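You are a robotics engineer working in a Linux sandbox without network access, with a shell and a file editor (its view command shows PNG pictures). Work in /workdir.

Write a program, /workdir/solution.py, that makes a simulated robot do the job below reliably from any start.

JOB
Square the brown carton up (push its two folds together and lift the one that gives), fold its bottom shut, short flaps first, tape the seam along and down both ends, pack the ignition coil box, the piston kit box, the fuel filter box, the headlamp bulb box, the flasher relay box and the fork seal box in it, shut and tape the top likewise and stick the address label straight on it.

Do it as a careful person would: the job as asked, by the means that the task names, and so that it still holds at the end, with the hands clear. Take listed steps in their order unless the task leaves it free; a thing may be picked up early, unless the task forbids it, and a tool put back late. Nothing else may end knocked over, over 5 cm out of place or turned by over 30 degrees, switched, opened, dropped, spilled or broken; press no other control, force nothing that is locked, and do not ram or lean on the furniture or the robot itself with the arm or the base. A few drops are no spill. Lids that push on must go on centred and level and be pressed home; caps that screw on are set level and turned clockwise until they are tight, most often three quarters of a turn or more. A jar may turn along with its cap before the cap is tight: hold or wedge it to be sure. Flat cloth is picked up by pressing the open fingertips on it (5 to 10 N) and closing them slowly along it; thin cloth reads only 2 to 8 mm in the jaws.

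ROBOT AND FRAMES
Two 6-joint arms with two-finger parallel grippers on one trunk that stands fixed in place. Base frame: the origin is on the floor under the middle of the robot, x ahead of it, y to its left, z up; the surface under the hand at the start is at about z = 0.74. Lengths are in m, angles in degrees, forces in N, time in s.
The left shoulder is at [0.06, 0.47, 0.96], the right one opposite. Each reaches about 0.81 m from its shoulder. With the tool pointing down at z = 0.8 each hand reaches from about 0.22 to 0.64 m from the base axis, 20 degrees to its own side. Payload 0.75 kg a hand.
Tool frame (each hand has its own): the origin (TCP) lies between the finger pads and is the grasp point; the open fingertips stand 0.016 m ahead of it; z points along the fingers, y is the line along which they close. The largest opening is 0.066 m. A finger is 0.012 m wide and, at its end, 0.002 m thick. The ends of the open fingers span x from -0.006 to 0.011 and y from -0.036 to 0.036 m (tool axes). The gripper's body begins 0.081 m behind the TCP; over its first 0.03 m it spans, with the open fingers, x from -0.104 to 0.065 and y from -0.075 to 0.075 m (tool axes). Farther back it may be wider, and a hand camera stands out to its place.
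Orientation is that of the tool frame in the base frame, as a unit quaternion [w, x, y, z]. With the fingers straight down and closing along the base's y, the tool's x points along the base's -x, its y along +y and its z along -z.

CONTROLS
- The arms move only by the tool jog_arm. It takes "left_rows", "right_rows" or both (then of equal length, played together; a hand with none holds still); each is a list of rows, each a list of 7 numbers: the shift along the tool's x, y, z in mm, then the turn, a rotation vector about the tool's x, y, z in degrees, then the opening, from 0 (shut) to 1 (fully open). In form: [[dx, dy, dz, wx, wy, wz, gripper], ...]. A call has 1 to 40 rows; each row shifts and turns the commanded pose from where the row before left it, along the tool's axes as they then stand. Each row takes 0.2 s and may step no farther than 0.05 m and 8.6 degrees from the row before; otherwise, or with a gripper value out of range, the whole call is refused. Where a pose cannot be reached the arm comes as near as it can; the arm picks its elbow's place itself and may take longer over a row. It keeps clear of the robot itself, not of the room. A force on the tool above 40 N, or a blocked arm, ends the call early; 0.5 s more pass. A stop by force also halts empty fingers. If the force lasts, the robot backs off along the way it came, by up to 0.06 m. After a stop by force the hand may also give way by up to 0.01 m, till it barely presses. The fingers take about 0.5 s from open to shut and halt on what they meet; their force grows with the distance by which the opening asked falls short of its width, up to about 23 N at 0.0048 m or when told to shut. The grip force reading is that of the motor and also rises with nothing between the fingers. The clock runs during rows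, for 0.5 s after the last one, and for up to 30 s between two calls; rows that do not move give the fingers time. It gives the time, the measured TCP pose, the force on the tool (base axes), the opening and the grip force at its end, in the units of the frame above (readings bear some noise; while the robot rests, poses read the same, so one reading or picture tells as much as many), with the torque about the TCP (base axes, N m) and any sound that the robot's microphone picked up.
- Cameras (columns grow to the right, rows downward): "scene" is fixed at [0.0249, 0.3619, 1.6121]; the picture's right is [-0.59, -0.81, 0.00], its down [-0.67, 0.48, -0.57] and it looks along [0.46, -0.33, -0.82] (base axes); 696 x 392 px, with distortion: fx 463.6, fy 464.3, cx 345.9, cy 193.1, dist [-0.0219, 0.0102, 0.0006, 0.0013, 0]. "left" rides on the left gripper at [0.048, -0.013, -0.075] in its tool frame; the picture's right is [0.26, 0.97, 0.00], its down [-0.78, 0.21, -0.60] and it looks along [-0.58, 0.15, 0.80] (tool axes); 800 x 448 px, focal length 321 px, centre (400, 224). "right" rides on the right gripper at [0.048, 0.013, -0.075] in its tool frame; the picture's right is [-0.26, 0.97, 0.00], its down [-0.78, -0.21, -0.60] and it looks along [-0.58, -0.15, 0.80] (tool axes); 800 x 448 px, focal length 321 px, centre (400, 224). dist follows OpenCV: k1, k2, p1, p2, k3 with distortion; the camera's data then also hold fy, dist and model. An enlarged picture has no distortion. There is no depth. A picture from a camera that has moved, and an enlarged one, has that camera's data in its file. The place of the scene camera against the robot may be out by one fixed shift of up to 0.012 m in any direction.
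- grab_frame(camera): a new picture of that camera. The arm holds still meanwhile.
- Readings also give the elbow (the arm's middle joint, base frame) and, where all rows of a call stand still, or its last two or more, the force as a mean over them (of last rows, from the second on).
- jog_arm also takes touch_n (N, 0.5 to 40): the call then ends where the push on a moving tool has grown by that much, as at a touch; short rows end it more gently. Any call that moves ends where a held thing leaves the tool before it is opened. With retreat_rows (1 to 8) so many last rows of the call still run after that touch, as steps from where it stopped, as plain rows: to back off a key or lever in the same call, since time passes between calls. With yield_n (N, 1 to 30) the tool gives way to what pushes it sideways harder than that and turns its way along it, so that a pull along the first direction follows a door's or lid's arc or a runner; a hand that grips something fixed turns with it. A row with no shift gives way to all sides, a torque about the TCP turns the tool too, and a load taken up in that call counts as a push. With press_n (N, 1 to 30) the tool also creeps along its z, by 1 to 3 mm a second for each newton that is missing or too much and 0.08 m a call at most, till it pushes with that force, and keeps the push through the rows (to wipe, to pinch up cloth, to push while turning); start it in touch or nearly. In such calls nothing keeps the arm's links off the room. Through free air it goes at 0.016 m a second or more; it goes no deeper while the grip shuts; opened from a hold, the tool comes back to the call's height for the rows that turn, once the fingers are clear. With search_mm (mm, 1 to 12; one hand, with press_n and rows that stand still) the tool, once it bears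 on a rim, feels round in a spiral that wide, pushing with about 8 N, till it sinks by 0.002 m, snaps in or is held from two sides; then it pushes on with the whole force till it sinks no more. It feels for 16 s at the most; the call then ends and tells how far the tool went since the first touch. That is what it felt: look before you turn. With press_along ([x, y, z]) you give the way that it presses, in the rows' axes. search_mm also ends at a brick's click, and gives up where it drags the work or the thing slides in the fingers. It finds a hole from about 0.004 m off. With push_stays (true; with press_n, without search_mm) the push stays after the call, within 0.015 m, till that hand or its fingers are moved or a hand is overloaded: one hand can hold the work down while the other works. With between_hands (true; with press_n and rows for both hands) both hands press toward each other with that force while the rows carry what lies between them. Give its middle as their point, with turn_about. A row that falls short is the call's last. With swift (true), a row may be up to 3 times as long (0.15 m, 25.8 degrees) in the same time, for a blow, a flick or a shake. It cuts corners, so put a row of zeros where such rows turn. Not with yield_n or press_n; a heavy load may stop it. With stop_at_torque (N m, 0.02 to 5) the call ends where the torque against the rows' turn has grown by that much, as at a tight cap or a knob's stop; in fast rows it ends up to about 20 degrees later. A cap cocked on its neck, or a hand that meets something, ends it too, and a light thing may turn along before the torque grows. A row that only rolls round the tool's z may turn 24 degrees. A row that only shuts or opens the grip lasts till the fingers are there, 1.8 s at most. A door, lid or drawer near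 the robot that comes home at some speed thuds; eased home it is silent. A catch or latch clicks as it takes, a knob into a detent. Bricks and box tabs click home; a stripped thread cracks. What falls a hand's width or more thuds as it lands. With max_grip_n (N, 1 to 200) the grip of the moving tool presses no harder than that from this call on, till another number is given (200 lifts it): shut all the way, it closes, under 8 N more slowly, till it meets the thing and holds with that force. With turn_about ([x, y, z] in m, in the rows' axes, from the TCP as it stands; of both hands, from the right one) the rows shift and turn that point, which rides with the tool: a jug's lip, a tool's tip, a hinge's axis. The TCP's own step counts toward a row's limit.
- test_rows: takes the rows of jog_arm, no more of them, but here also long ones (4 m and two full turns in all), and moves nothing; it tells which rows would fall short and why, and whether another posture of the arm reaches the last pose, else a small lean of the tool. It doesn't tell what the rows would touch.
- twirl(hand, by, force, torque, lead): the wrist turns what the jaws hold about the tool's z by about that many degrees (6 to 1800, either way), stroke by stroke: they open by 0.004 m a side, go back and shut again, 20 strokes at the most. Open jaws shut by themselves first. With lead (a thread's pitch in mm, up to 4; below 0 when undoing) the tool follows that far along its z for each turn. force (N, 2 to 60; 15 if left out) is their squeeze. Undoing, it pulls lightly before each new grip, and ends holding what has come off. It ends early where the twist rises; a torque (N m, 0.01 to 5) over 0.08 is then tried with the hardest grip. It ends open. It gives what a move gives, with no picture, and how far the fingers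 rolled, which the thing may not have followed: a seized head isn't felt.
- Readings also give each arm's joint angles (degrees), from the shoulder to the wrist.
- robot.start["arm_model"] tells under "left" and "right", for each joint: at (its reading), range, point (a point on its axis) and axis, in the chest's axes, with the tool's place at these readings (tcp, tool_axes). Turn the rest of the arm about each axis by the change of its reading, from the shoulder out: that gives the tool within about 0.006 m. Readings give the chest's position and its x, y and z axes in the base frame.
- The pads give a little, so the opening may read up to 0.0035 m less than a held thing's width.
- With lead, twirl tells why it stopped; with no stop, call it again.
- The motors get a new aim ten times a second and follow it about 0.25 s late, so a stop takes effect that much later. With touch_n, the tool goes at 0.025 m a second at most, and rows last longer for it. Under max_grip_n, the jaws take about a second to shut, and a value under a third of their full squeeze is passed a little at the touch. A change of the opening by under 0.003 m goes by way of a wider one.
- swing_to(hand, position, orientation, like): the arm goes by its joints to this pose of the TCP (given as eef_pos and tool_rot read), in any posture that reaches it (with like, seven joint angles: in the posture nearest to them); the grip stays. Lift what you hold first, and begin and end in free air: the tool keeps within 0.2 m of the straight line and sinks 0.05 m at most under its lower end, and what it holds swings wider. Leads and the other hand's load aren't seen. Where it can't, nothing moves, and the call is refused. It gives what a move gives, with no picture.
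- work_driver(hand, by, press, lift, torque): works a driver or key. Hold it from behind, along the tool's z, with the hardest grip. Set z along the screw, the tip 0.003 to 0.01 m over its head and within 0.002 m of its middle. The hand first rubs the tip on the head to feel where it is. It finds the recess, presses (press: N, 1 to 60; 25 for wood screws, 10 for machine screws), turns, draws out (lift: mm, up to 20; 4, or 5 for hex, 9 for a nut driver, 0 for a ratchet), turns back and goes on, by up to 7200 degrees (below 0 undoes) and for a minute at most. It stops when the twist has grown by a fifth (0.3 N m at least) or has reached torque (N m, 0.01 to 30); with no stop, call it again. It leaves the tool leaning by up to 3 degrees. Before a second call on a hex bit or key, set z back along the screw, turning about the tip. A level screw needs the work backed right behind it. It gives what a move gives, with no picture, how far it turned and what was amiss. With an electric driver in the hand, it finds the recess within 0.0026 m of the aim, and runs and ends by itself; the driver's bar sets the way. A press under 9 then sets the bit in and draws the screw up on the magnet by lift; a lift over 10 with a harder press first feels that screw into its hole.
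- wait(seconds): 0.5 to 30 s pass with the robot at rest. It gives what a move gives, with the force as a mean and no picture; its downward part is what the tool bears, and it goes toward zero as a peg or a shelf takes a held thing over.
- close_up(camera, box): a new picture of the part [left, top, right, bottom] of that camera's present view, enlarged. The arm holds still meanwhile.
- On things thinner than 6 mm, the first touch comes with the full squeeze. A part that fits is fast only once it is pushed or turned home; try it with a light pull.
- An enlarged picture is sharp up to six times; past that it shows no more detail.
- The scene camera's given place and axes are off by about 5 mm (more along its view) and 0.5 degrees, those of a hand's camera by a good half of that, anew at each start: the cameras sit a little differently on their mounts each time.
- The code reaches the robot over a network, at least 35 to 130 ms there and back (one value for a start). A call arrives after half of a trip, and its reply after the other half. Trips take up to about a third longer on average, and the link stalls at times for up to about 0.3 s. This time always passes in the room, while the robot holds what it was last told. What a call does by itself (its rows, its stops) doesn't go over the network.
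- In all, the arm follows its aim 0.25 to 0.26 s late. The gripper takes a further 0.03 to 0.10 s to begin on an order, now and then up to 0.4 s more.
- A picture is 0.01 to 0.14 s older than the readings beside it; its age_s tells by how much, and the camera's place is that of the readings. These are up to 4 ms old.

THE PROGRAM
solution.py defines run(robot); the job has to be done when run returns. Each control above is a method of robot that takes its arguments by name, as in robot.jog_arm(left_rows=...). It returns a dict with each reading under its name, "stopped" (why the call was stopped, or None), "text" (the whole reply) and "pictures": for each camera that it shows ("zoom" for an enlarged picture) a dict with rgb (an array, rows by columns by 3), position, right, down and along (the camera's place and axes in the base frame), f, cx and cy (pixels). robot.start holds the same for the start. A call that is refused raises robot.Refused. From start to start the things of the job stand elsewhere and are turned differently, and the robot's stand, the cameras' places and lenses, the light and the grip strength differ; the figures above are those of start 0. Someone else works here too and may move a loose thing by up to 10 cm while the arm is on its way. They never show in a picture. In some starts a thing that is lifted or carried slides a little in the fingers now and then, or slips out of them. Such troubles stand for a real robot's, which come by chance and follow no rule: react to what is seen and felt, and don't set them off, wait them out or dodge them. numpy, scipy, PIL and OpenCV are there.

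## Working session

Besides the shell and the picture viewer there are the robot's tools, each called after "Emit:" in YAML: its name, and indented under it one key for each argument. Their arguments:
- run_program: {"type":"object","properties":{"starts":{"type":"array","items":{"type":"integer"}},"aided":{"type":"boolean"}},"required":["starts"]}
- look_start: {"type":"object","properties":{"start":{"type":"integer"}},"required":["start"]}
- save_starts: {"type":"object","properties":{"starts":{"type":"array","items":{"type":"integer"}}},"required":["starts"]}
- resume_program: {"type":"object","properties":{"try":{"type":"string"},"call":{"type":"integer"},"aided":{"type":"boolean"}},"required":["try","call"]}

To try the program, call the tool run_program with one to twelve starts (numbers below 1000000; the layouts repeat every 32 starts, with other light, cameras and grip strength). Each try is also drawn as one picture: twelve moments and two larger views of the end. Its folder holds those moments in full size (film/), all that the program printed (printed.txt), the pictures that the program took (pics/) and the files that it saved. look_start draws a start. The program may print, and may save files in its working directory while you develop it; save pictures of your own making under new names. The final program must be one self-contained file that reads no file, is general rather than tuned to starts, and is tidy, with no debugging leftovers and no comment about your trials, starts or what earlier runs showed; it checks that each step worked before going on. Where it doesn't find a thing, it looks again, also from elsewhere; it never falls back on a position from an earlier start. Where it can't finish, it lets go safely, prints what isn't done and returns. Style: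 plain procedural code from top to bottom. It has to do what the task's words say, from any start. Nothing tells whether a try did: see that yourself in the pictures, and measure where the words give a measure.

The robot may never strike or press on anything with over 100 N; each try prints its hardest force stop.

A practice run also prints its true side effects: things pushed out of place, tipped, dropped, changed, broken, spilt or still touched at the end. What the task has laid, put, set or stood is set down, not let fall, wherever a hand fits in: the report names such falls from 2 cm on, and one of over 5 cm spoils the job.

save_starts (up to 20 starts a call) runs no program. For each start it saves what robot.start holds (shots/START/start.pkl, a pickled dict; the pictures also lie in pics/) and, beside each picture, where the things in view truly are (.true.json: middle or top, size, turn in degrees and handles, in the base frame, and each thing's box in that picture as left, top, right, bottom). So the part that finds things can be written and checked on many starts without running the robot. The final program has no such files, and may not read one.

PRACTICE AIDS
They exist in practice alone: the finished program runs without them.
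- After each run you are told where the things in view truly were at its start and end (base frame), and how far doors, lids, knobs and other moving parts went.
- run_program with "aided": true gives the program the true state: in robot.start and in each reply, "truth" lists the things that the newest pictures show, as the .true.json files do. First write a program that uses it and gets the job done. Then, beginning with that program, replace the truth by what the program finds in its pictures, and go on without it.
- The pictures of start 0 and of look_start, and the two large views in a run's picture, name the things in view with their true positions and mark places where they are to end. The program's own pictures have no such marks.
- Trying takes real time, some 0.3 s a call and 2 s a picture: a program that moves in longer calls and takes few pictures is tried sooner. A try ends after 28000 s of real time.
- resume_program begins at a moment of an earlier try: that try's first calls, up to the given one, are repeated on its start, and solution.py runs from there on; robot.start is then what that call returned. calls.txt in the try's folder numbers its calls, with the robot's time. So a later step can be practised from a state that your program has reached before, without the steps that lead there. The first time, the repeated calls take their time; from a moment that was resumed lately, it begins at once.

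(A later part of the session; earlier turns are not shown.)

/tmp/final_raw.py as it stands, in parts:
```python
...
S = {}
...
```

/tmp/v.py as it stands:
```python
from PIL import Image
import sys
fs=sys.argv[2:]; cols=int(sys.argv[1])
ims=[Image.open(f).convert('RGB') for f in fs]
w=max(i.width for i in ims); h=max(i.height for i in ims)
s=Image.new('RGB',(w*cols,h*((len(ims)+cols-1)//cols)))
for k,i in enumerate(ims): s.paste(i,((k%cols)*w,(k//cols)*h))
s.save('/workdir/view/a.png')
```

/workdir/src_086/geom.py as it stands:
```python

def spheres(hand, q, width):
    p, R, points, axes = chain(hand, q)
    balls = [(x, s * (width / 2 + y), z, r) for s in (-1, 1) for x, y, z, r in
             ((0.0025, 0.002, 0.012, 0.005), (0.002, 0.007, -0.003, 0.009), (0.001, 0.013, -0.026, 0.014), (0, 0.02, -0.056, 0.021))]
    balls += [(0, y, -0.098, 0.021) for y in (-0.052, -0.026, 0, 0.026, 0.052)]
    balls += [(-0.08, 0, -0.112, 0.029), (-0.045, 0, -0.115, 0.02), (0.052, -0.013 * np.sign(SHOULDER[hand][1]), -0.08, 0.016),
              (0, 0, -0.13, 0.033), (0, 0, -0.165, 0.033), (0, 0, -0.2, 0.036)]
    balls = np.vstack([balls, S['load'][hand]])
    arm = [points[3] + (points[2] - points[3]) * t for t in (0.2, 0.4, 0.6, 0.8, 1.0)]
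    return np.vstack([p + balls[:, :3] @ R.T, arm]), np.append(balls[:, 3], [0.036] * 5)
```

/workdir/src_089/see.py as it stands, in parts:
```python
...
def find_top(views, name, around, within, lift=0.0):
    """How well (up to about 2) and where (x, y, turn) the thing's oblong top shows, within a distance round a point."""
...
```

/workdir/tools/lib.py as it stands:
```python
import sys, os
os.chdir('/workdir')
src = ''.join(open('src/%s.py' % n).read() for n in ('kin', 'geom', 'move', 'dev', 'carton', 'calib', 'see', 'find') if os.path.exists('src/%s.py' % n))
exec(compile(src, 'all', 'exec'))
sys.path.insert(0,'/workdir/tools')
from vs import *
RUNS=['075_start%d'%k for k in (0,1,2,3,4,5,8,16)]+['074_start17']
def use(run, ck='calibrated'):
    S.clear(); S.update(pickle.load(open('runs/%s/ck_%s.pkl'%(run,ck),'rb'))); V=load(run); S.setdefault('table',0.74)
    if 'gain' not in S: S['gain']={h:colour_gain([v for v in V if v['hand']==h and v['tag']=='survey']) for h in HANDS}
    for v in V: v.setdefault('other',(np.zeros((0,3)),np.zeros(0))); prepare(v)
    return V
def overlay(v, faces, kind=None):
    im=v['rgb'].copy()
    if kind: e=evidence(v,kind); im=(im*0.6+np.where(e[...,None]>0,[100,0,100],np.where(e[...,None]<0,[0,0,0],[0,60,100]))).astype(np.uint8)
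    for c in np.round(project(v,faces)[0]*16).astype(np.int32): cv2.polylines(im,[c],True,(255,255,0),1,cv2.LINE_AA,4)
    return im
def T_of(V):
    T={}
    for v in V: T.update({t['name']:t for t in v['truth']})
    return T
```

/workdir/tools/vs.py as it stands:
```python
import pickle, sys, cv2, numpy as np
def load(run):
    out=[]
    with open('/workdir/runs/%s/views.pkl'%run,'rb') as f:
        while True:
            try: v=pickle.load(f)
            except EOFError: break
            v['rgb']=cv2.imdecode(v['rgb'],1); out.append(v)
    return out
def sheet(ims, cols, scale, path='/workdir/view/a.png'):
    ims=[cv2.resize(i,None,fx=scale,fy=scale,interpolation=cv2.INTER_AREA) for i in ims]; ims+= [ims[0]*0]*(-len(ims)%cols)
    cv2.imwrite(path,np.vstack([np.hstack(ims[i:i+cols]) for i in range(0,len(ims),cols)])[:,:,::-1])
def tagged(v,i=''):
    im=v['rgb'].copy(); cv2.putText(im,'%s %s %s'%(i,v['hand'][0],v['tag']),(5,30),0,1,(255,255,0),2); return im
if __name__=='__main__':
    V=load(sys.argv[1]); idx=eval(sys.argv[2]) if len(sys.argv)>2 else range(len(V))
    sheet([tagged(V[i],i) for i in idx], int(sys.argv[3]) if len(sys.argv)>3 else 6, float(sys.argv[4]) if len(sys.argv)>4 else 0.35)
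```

View /workdir/view/a.png

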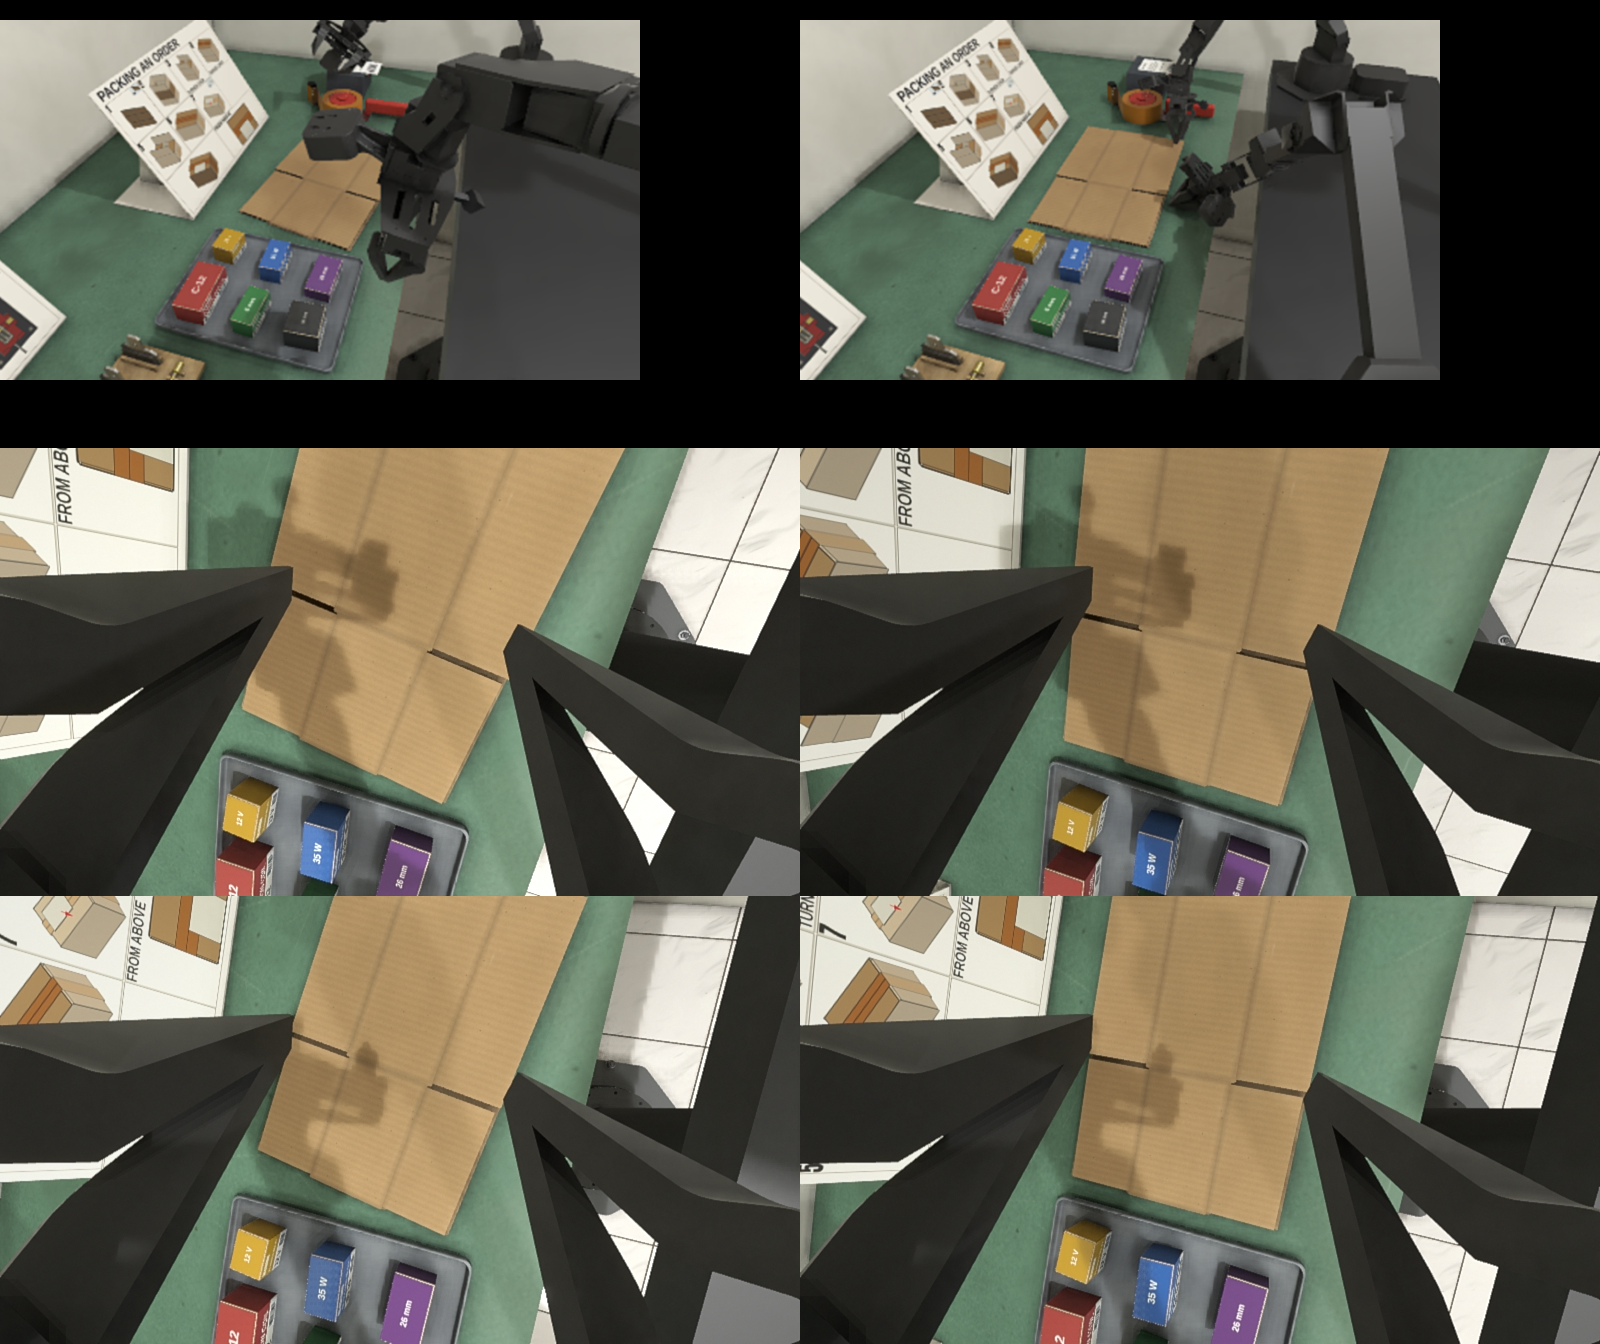

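```bash
cd /workdir && F=runs/089_start44/film; ls $F; python3 /tmp/v.py 3 $F/04* $F/05* $F/06* $F/07* $F/08* $F/09* runs/089_start44/pics/{352,364,392}_left.png
```

```text
00_0s.png
01_48s.png
02_91s.png
03_142s.png
04_236s.png
05_335s.png
06_464s.png
07_642s.png
08_886s.png
09_1036s.png
10_1210s.png
11_1356s.png
```

View /workdir/view/a.png

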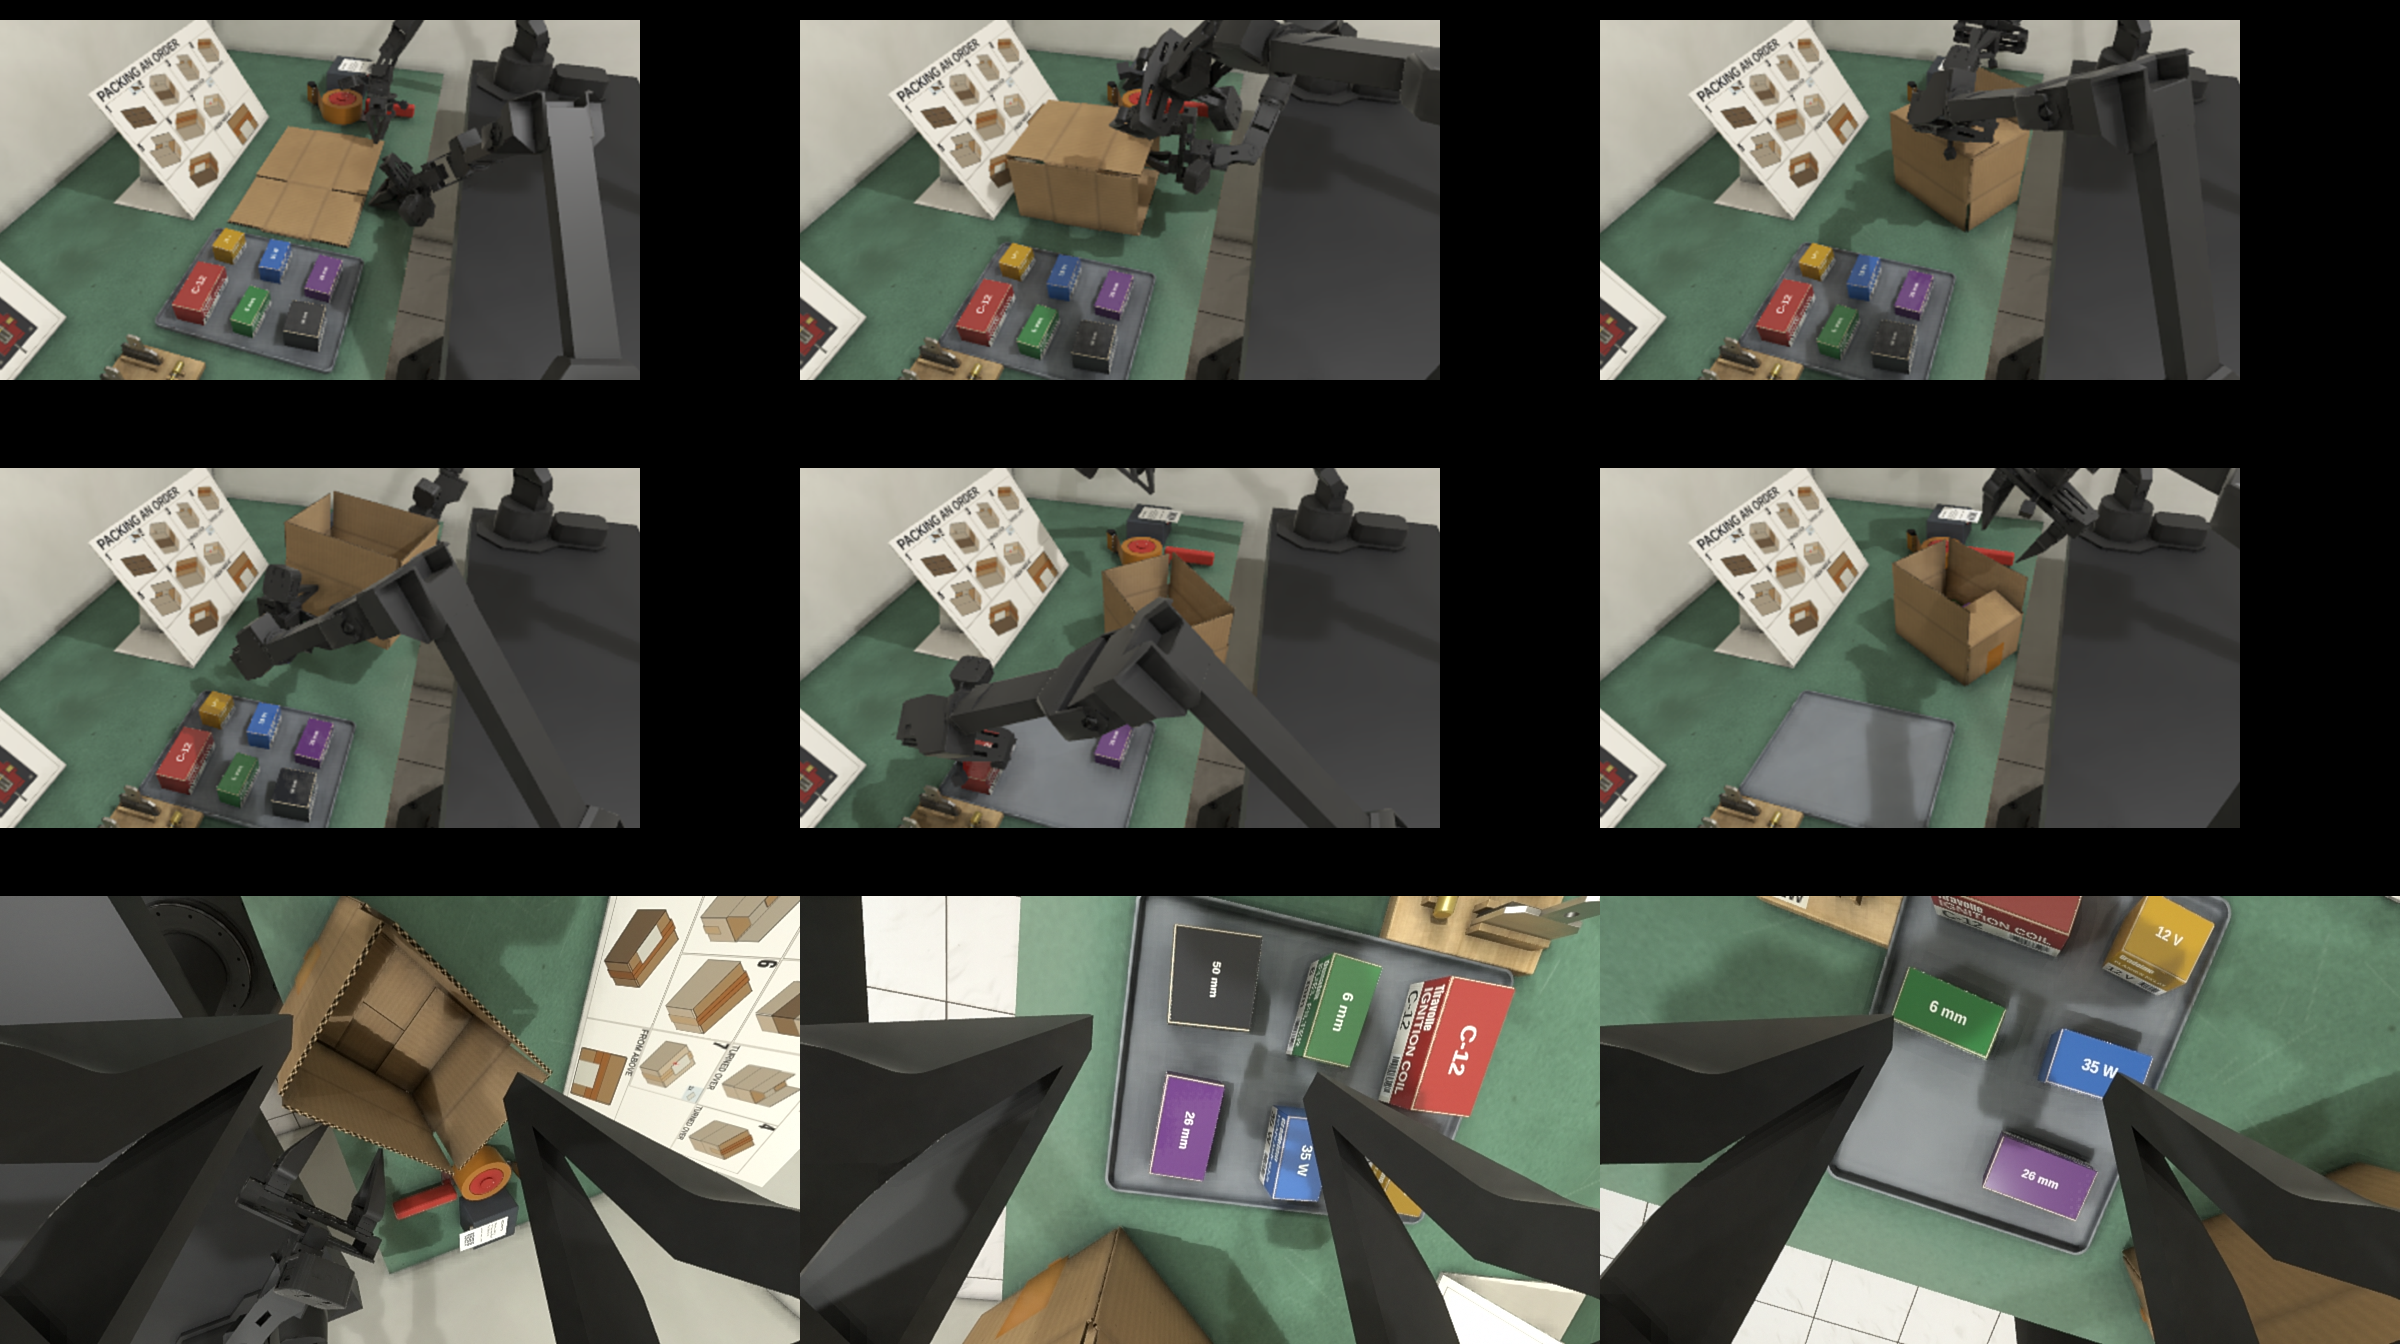

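```bash
cd /workdir && P=runs/089_start44/pics; python3 /tmp/v.py 2 $P/163_left.png $P/166_right.png $P/181_left.png $P/184_right.png; sed -n 100,160p runs/089_start44/calls.txt | tr '\n' ';'
```

```text
100 225.3 s jog_arm;101 226.2 s jog_arm;102 227.0 s jog_arm;103 227.8 s jog_arm;104 228.5 s jog_arm;105 229.3 s jog_arm;106 230.1 s jog_arm;107 230.8 s jog_arm;108 231.8 s jog_arm;109 232.5 s jog_arm;110 233.3 s jog_arm;111 234.1 s jog_arm;112 234.8 s jog_arm;113 235.6 s jog_arm;114 236.5 s jog_arm;115 238.1 s jog_arm;116 238.9 s jog_arm;117 239.6 s jog_arm;118 240.4 s jog_arm;119 241.8 s jog_arm;120 243.1 s jog_arm;121 243.9 s jog_arm;122 244.6 s jog_arm;123 245.4 s jog_arm;124 247.0 s jog_arm;125 248.7 s jog_arm;126 251.8 s jog_arm;127 257.2 s jog_arm;128 258.2 s jog_arm;129 260.9 s jog_arm;130 267.4 s wait;131 269.4 s jog_arm;132 271.4 s jog_arm;133 275.4 s jog_arm;134 281.6 s jog_arm;135 282.6 s wait;136 282.7 s grab_frame;137 284.1 s jog_arm;138 285.1 s wait;139 285.2 s grab_frame;140 291.0 s jog_arm;141 292.2 s jog_arm;142 295.1 s jog_arm;143 299.7 s jog_arm;144 300.4 s jog_arm;145 303.0 s jog_arm;146 309.6 s wait;147 311.6 s jog_arm;148 313.6 s jog_arm;149 317.6 s jog_arm;150 322.6 s jog_arm;151 323.6 s wait;152 323.7 s grab_frame;153 325.1 s jog_arm;154 326.1 s wait;155 326.2 s grab_frame;156 333.1 s jog_arm;157 334.1 s jog_arm;158 335.4 s jog_arm;159 337.0 s jog_arm;160 343.4 s jog_arm;
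```

View /workdir/view/a.png

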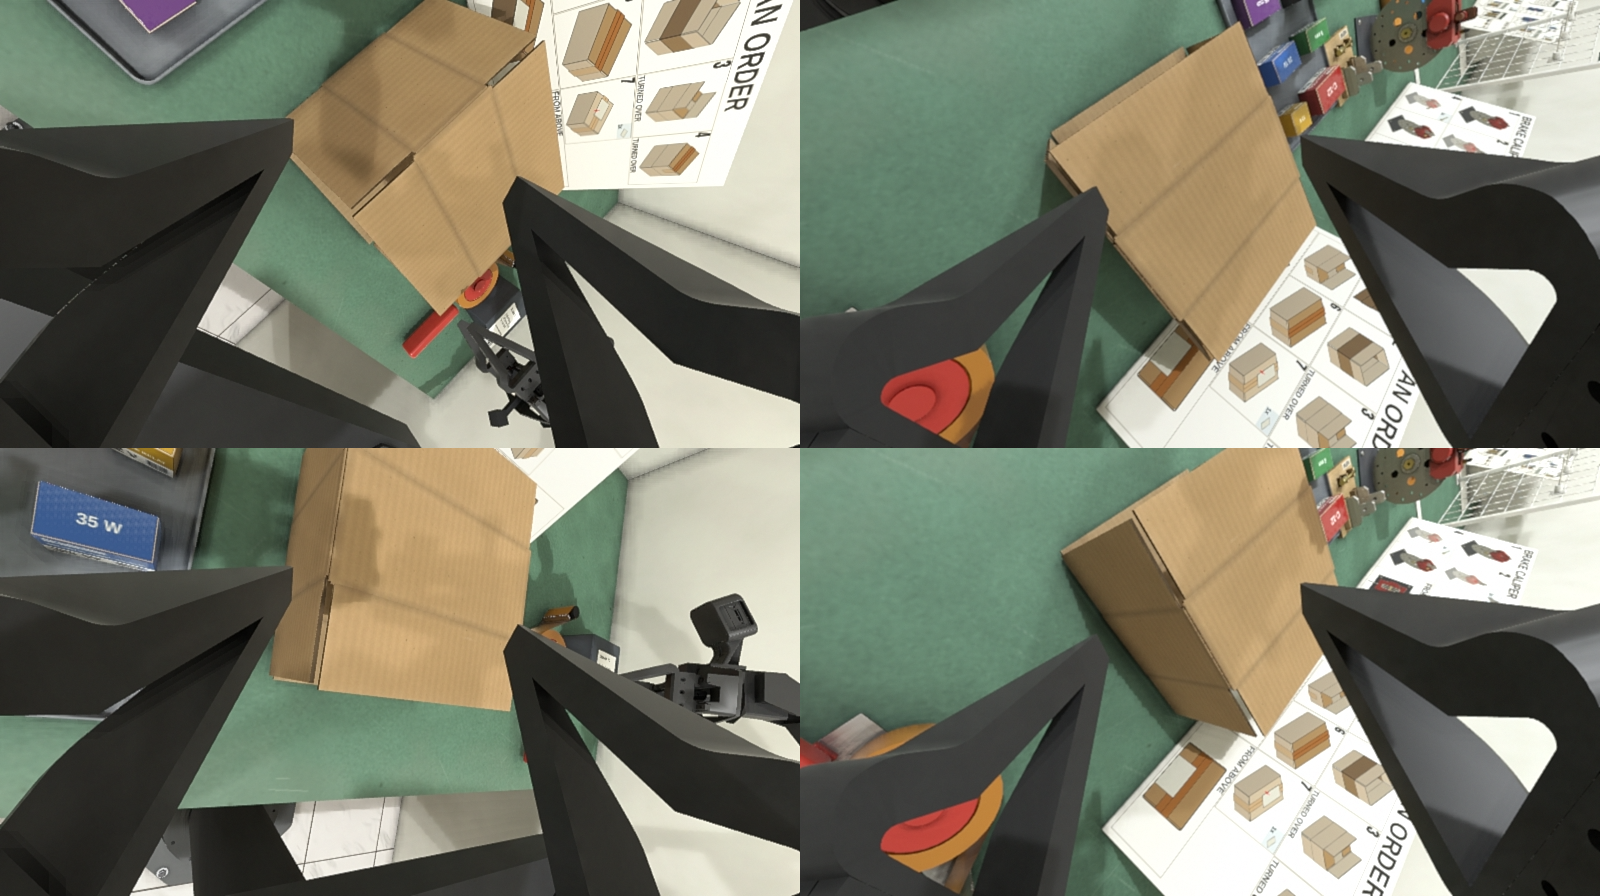

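```bash
cd /workdir && cat tools/m.sh tools/mk.sh tools/final.sh; ls tools; cat tools/mock.py | head -120; cat exp/e58.py
```

```text
#!/bin/bash
for s in "$@"; do python3 /workdir/tools/mock.py $s 2>&1 | grep -E "WARN|mock ok|Error|test line" | awk '/^WARN/{k=$0; sub(/^WARN call [0-9]+ /,"",k); sub(/\|.*/,"",k); gsub(/[-0-9]/,"",k); if(seen[k]++>=2) next} {print}' | cut -c1-420; done
#!/bin/bash
cd /workdir; cat src/{kin,geom,move,dev,carton,calib,see,find,open,shut,tape,pack,label,job}.py "$@" src/wrap.py > solution.py; python3 -c "import ast;ast.parse(open('solution.py').read())"
#!/bin/bash
cd /workdir; cat src/{head,kin,geom,move,carton,calib,see,find,open,shut,tape,pack,label,job}.py | grep -v '#dev$' > /tmp/final_raw.py; python3 tools/tidy.py /tmp/final_raw.py ${1:-solution.py}
ba0.py
cal1.py
design.py
final.sh
fit0.py
kin0.py
kp.py
kp2.py
lag.py
lag2.py
lag3.py
lag4.py
lag5.py
lag6.py
lay.py
lg.sh
lib.py
m.sh
mk.sh
mock.py
montage.py
out.sh
rec.py
show.sh
sub.py
tidy.py
tl.sh
topdown.py
tops.py
vs.py
walls.py
"""Kinematics-only stand-in for the robot: catches crashes and unreachable poses in experiment scripts."""
import sys, os, runpy, json, pickle, io, contextlib
sys.path.insert(0,'/workdir/src')
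from kin import *
exec(open('/workdir/src/geom.py').read())
S['load']={h:np.zeros((0,4)) for h in HANDS}
class Mock:
    class Refused(Exception): pass
    def __init__(s, start=0):
        s.start=pickle.load(open(f'/workdir/shots/{start}/start.pkl','rb'))
        s.truth=json.load(open(f'/workdir/shots/{start}/pics/000_scene.true.json'))['things']+[dict(name='red tape gun',centre=[0.425,-0.278,0.769],yaw=3.0,tilt=0,handles=[[0.333,-0.301,0.769]])]
        s.start['truth']=s.truth; s.t=0; s.n=0; s.g={h:1 for h in HANDS}
        s.T={h:(np.array(s.start[h+'_eef_pos']),quat_mat(s.start[h+'_tool_rot'])) for h in HANDS}; s.q={h:read_joints(h,s.start) for h in HANDS}
    def rep(s):
        r=dict(stopped=None,text='',t=s.t,truth=s.truth,pictures={})
        for h in HANDS:
            q=ik(h,*s.T[h],s.q[h]); s.q[h]=s.q[h] if q is None else q
            r[h+'_eef_pos']=list(s.T[h][0]); r[h+'_tool_rot']=Rot.from_matrix(s.T[h][1]).as_quat()[[3,0,1,2]].tolist()
            r[h+'_joint angles']=np.insert(np.degrees(s.q[h]*JOINT_SIGN[h])+[0,0,90,0,0,0],2,0).tolist()
            r[h+'_force']=[0,0,0]; r[h+'_wrist_torque']=[0,0,0]; r[h+'_grip_width']=max(0.02,s.g[h]*0.066); r[h+'_grasp_force']=0
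        return r
    def jog_arm(s,left_rows=None,right_rows=None,**k):
        s.n+=1; worst={}
        for i in range(len(left_rows or right_rows)):
          for h,rows in zip(HANDS,(left_rows,right_rows)):
            if rows:
                r=rows[i]
                assert np.linalg.norm(r[:3])<=50 and np.linalg.norm(r[3:6])<=8.6 and 0<=r[6]<=1 and len(rows)<=40
                p,R=s.T[h]; s.T[h]=(p+R@np.array(r[:3])/1000,R@rotvec(np.radians(r[3:6]))); s.g[h]=r[6]
                q=ik(h,*s.T[h],s.q[h]); 
                if q is None: worst[h+' reach']=-1; continue
                worst[h+' jump']=min(worst.get(h+' jump',99),35-np.degrees(np.abs(q-s.q[h]).max())); s.q[h]=q
          B={h:spheres(h,s.q[h],s.g[h]*0.066) for h in HANDS}
          v={'hands':1e3*(np.linalg.norm(B['left'][0][:,None]-B['right'][0][None],axis=2)-B['left'][1][:,None]-B['right'][1][None]).min()-8,
             'elbow':1e3*(chain('right',s.q['right'])[2][2][1]+0.53)}
          for h in HANDS:
              c,r=B[h]; body=np.ones(len(r),bool); body[[0,1,4,5]]=False
              v[h+' table']=1e3*(c[body,2]-r[body]-0.742).min(); v[h+' body']=1e3*(np.hypot(np.maximum(c[:,0]-0.2,0),np.maximum(c[:,2]-0.81,0))-r-0.008).min(); v[h+' stretch']=1e3*(0.596-np.linalg.norm(chain(h,s.q[h])[2][3]-SHOULDER[h])); v[h+' limit']=margin(s.q[h])-1; v[h+' q5']=abs(np.degrees(s.q[h][4]))-8
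          for name,(c0,R0,half) in getattr(s,'obst',{}).items():
              for h in HANDS:
                  c,r=B[h]; body=np.ones(len(r),bool); body[[0,1,4,5]]=False
                  v[h+' '+name]=1e3*(np.linalg.norm(np.maximum(np.abs((c[body]-c0)@R0)-half,0),axis=1)-r[body]).min()
          for k_,x in v.items(): worst[k_]=min(worst.get(k_,1e9),x)
        bad={k_:round(float(x)) for k_,x in worst.items() if x<0}
        if bad:
            import traceback
            fr=[f for f in traceback.extract_stack() if 'solution' in f.filename and f.name not in ('send','play','move','swing','grip','settle','call','roll','press_long_flap')]
            print('WARN call',s.n,bad,'|',fr[-1].name,fr[-1].line[:70],file=sys.stderr)
        s.t+=0.6+0.2*len(left_rows or right_rows); return s.rep()
    def swing_to(s,hand,position,orientation,like=None):
        s.T[hand]=(np.array(position),quat_mat(orientation))
        if like: s.q[hand]=read_joints(hand,{hand+'_joint angles':like})
        return s.rep()
    def wait(s,seconds): s.t+=seconds; return s.rep()
    def grab_frame(s,camera): return dict(pictures={camera:pickle.load(open('/workdir/shots/0/start.pkl','rb'))['pictures'][camera]},truth=s.truth)
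    def close_up(s,camera,box): return dict(pictures={'zoom':s.grab_frame(camera)['pictures'][camera]},truth=s.truth)
if __name__=='__main__':
    os.makedirs('/tmp/mock',exist_ok=True); os.chdir('/tmp/mock')
    m=Mock(int(sys.argv[1]) if len(sys.argv)>1 else 0); buf=io.StringIO()
    try:
        with contextlib.redirect_stdout(buf): runpy.run_path('/workdir/solution.py')['run'](m)
        print('mock ok, t=%.0f'%m.t)
    except Exception:
        import traceback; e=sys.exc_info(); print('Error',repr(e[1])[:200],[(f.name,f.line[:70]) for f in traceback.extract_tb(e[2]) if 'solution' in f.filename and f.name not in ('send','play','move','swing','grip','settle','route','run')][-2:])
def run(robot):
    restore(robot, '/workdir/runs/086_start34/ck_pack_the_piston_kit_box.pkl')
    global rep
    old = rep
    def rep(tag, hands=HANDS, pic=False):
        old(tag, hands)
        if tag == 'down':
            S['heavy'] = True; rim = S['carton'][0]
            snap(at=rim + EZ * 0.03, half=0.13); snap('right', at=rim + EZ * 0.03, half=0.13); snap('left')
            look_at('right', rim + EZ * 0.02, rim + A(0.12, -0.2, 0.22)); snap('right', at=rim + EZ * 0.02, half=0.13)
            note('dev', np.degrees(S['q']['left'] - S['aim']['left']).round(1))
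            S['heavy'] = False
    for name in list(BOXES)[1:3]: pack(name)
```

```bash
cd /workdir && ls -d runs/*start12 runs/*start26 runs/*start58 && cat > /tmp/t.py <<'E'
exec(open('/workdir/tools/lib.py').read())
for r in ['086_start26','086_start58']+[d[5:] for d in sorted(__import__('glob').glob('runs/08*start12'))]:
    V=use(r,'find_the_things'); last=None
    for v in V:
        T={t['name']:t for t in v['truth']}
        if 'order tray' in T:
            c=(T['order tray']['centre'][:2],T['order tray']['yaw'])
            if c!=last: print(r, round(v['t']), v['tag'], c)
            last=c
    print('where', S['where']['tray'], S['where']['tape gun'])
    for tag in ('piston kit box','fork seal box'):
        W=[v for v in V if v['tag']==tag][:1]; print(tag, find_top(W,'tray',S['where']['tray'],0.13))
    del V
E
python3 /tmp/t.py; grep -n 'room\|tube' runs/086_start26/log.txt runs/086_start58/log.txt; grep -h 'sheared' runs/086_start*/log.txt
```

```text
runs/077_start12
runs/078_start12
runs/080_start12
runs/081_start12
runs/084_start26
runs/085_start26
runs/086_start26
runs/086_start58
086_start26 12 survey ([0.384, 0.255], -94.0)
086_start26 717 piston kit box ([0.385, 0.269], -91.0)
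where [  0.39    0.253 176.   ] [ 0.302 -0.366  0.   ]
piston kit box (0.7447285056114197, array([  0.393,   0.269, 178.   ]))
fork seal box (0.34707871079444885, array([  0.391,   0.267, 178.   ]))
086_start58 12 survey ([0.384, 0.255], -94.0)
086_start58 625 piston kit box ([0.384, 0.266], -92.0)
where [  0.393   0.252 176.   ] [ 0.304 -0.366  0.   ]
piston kit box (0.7551034688949585, array([  0.391,   0.264, 178.   ]))
fork seal box (0.6621030569076538, array([  0.391,   0.264, 178.   ]))
runs/086_start26/log.txt:5:174 room 0.2 0.086 [  0.486  -0.065 -96.   ]
runs/086_start26/log.txt:8:200 room 0.072 0.088 [  0.486  -0.061 -96.   ]
runs/086_start26/log.txt:11:225 room 0.076 0.088 [  0.486  -0.062 -96.   ]
runs/086_start26/log.txt:14:249 room 0.077 0.088 [  0.486  -0.061 -96.   ]
runs/086_start26/log.txt:17:275 room 0.077 0.089 [  0.486  -0.061 -96.   ]
runs/086_start26/log.txt:20:300 room 0.078 0.089 [  0.486  -0.059 -96.   ]
runs/086_start26/log.txt:28:376 tube 0.9 [  0.505   0.024 -93.45   -1.   ] off (5,-4,-0.4) shear -0
runs/086_start58/log.txt:6:181 room 0.199 0.088 [  0.486  -0.065 -96.   ]
runs/086_start58/log.txt:9:207 room 0.081 0.09 [  0.486  -0.061 -96.   ]
runs/086_start58/log.txt:16:275 tube 0.95 [  0.502   0.022 -94.75   -1.   ] off (7,-3,-1.8) shear -0
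357 sheared l e[8 -5 11] F[1 -2 -8] w0 r e[4 -1 4] F[2 4 -5] w66 ([0.5, 0.029, 0.742], -93.0, 1) fb-1 bb-1 lb1
229 sheared l e[10 -1 12] F[-3 1 -6] w0 r e[-1 0 1] F[1 1 -3] w66 ([0.509, 0.064, 0.743], -91.0, 0) rw133 bb-1 lb1
353 sheared l e[5 -5 13] F[1 -1 -9] w0 r e[1 1 3] F[0 0 -3] w66 ([0.495, 0.062, 0.744], -92.0, 2) fb1
248 sheared l e[4 -6 12] F[1 -1 -8] w0 r e[2 2 4] F[1 1 -2] w66 ([0.499, 0.049, 0.742], -91.0, 0) rb2 rw133
240 sheared l e[6 -5 12] F[1 -2 -8] w0 r e[3 1 3] F[1 2 0] w66 ([0.496, 0.065, 0.742], -94.0, 1) fb-1 bb-1 lb2
231 sheared l e[8 -4 12] F[0 -1 -9] w0 r e[3 -1 1] F[0 1 0] w66 ([0.483, 0.062, 0.744], -88.0, 1) rb1 rw135
250 sheared l e[7 -6 13] F[1 -2 -8] w0 r e[1 1 2] F[0 0 0] w66 ([0.506, 0.069, 0.744], -92.0, 1) rb2 rw135 bb-1 lb1
258 sheared l e[6 -6 12] F[1 -2 -6] w0 r e[4 -1 4] F[1 3 -4] w66 ([0.495, 0.025, 0.742], -93.0, 1) fb-1 bb-1 lb1Traceback (most recent call last):
  File "/tmp/t.py", line 3, in <module>
    V=use(r,'find_the_things'); last=None
  File "<string>", line 9, in use
FileNotFoundError: [Errno 2] No such file or directory: 'runs/080_start12/ck_find_the_things.pkl'
```

```bash
cd /workdir && cat src/geom.py; grep -n -A4 'def tool' src/kin.py; cat src/wrap.py; cat tools/tidy.py | head -80
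```

```text
def spheres(hand, q, width):
    p, R, points, _ = chain(hand, q)
    balls = [(x, s * (width / 2 + y), z, r) for s in (-1, 1) for x, y, z, r in
             ((0.0025, 0.002, 0.012, 0.005), (0.002, 0.007, -0.003, 0.009), (0.001, 0.013, -0.026, 0.014), (0, 0.02, -0.056, 0.021))]
    balls += [(0, y, -0.098, 0.021) for y in (-0.052, -0.026, 0, 0.026, 0.052)]
    balls += [(-0.08, 0, -0.112, 0.029), (-0.045, 0, -0.115, 0.02), (0.052, -0.013 * np.sign(SHOULDER[hand][1]), -0.08, 0.016),
              (0, 0, -0.13, 0.033), (0, 0, -0.165, 0.033), (0, 0, -0.2, 0.036)]
    balls = np.vstack([balls, S['load'][hand]])
    arm = [points[3] + (points[2] - points[3]) * t for t in (0.2, 0.4, 0.6, 0.8, 1.0)]
    return np.vstack([p + balls[:, :3] @ R.T, arm]), np.append(balls[:, 3], [0.036] * 5)
52:def tool(z, x):
53-    z = unit(z)
54-    x = unit(np.asarray(x, float) - z * (np.asarray(x, float) @ z))
55-    return np.column_stack([x, np.cross(z, x), z])
56-

def run(robot, run=run):
    try: run(robot)
    except Exception as e:
        if MOCK(): raise
        import traceback; note('CRASH', repr(e)[:300], [(f.name, f.lineno) for f in traceback.extract_tb(e.__traceback__)][1:]); print('crashed', repr(e)[:100])
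"""Adds docstrings and section headings, wraps long lines, and checks that the code itself is unchanged."""
import ast, io, re, sys, tokenize
WIDTH = 140
SECTIONS = {'HANDS =': 'Geometry of the arms', 'HL, HW, HH': 'The things of the job', 'MAX_OPENING =': 'Moving the arms', 'def tip(': 'Hands on the standing carton',
            'def take_picture(': 'Calibrating arms and cameras', 'TABLE_COLOUR =': 'Reading pictures', 'FLAT = block': 'Finding the things', 'FLAT_PLACE =': 'Squaring the carton up',
            'def fold_short_flap(': 'Folding the flaps', 'WALL_PRESS,': 'Taping', 'def turn_over(': 'Packing', 'LABEL_LENGTH,': 'Labelling', 'def look_round(': 'The job'}
COMMENTS = {'HL, HW, HH': "The carton's inner half length, half width and half height, its flaps' length and its board's thickness.",
            'BOXES =': "In packing order: each box's place in the carton along U and N, and the height of what it stands on.",
            'THINGS =': "Colour, length and width of each thing's top, and the top's height over the table.",
            'ROLLER, NOSE': "The tape gun's roller and nose, from the middle of its handle.",
            'STIFFNESS =': 'Of the joints, in N m per radian.',
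            'CLUTTER_TOP,': 'Bounds of the room that free moves keep to.',
            'SURVEY =': "Views of the left camera, mirrored for the right one: its place, the point on the table that it looks at, and its roll.",
            'OTHER_VIEWS =': 'Shifts of a camera for one more look.',
            'FLAT_PLACE =': 'Where both hands can work on the flat carton: x, y and turn.',
            'TAPING_PLACE =': 'Where the carton stands for folding and taping: x, y and turn.',
            'WALL_PRESS,': "The roller's push on an end wall, and how far it goes down that wall.",
            'IN_JAWS,': 'Where the jaws take the handle, by how much the handle is raised, and the slant at which the gun then hangs.'}
DOCS = {'Trouble': 'A step cannot be finished.', 'Slipped': 'A held thing has left the fingers.',
        'tool': 'The rotation whose z is given and whose x is as near to the given one as it can be.',
        'chain': "The tool's pose, and a point on each joint's axis with that axis.",
        'ik': 'The joint angles for a pose that lie nearest to the given ones; None if it is too far.',
        'margin': 'Degrees left to the nearest end of a joint.',
        'spheres': 'Centres and radii of balls that cover the forearm, the hand and its load.',
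        'sag_and_friction': 'By how much the soft joints give way to gravity, and how far friction makes them trail.',
        'compliance': 'By how much each joint gives way to a force at the point of contact.',
        'command': 'The joint angles to ask for so that the arm comes to its aim and pushes as wanted.',
        'resync': "Makes the robot's commanded pose a known one.",
        'pose': 'Where the hand is.', 'aimed': 'Where the hand is meant to be.',
        'play': 'Follows joint paths, ending with the push; False if a touch ended it. After any other stop it goes on once, more slowly.',
        'move': 'Takes the hands along straight lines through their goals.',
        'room': 'The least margin of the joints on the way through the waypoints.',
        'gaps': 'Distances of the arm from the room, the robot, the other arm and the carton.',
        'settle': 'Corrects what friction leaves between a hand and its aim.',
        'tip': 'The goal that puts the middle of the fingertips at p.',
        'carry_between_hands': 'Squeezes the carton between both hands and takes it through the parts of a way, each a list of stages and a speed.',
        'slide_carton': 'Slides the standing carton till it is seen at the place.',
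        'seen_from_above': None, 'sampled': "The image's values where the view shows the points.",
        'tube': None, 'place_flat': 'Slides the flat carton to where it can be opened; gives the middle of its front wall and its axes.',
        'fold_at': 'The right hand at the fold, with the end walls raised by the angle.',
        'hold_again': 'Both hands take up a carton that has sprung back part of the way.',
        'on_long_flap': "The shut fingers on a long flap at this angle; they jut out past its edge by over.",
        'holding': 'The left hand on the shut long flaps.',
        'with_gun': 'Does the work with the gun in the right hand, and picks the gun up again if it slips out.',
        'roll': 'Takes the roller through the stages, pushing along U and down.',
        'tape_far_end': 'Starts the tape on the far end wall and brings it over the edge. Tape that comes off the roll is heard to rip.',
        'tape_along': 'Rolls over a stretch of the seam, and once more a little aside if no tape is heard.',
        'tape_near_end': 'Lays the tape down the near end wall and tilts the gun till its blade is heard to cut.',
        'take_label': 'Pinches the end that juts out from the feeder, peels the label off and checks that it is gone.',
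        'lay_label': "Lets the label's free end touch down on the carton and draws the fingers off the other end."}

def wrap(line, whole_depth):
    """Splits one physical line at the shallowest bracket level that will do."""
    if len(line) <= WIDTH or line.lstrip().startswith(('"""', '#')): return [line]
    stack, cuts, quote = list(whole_depth), [], None
    for i, c in enumerate(line):
        if quote: quote = None if c == quote else quote
        elif c in '\'"': quote = c
        elif c in '([{': stack.append(i + 1)
        elif c in ')]}': stack.pop()
        elif c == ' ' and stack and 45 < i <= WIDTH and line[:i].strip():
            rank = 0 if re.match(r' (for|if) ', line[i:]) else 1 if line[i - 1] == ',' else 2 if re.match(r' (and|or|else|\+|-) ', line[i:]) else None
            if rank is not None: cuts.append((len(stack), rank, i, list(stack)))
    if not cuts: return [line]
    indent = len(line) - len(line.lstrip())
    column = lambda cut: cut[3][-1] if cut[3][-1] + len(line) - cut[2] - 1 <= WIDTH or cut[3][-1] < 45 else indent + 8
    fitting = [cut for cut in cuts if column(cut) + len(line) - cut[2] - 1 <= WIDTH] or cuts
    cut = min(fitting, key=lambda cut: (cut[0], cut[1], -cut[2]))
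    return [line[:cut[2]]] + wrap(' ' * column(cut) + line[cut[2] + 1:], cut[3])

raw = open(sys.argv[1]).read(); lines = raw.split('\n'); tree = ast.parse(raw)
has_doc = {n.name for n in tree.body if isinstance(n, (ast.FunctionDef, ast.ClassDef)) and ast.get_docstring(n)}
open_at, stack = {}, []
for t in tokenize.generate_tokens(io.StringIO(raw).readline):
    open_at.setdefault(t.start[0], list(stack))
    if t.type == tokenize.OP and t.string in '([{': stack.append(t.end[1])
    if t.type == tokenize.OP and t.string in ')]}': stack.pop()
out, in_def, head_end = [], False, tree.body[0].end_lineno
for k, line in enumerate(lines, 1):
    if k <= head_end: out.append(line); continue
```

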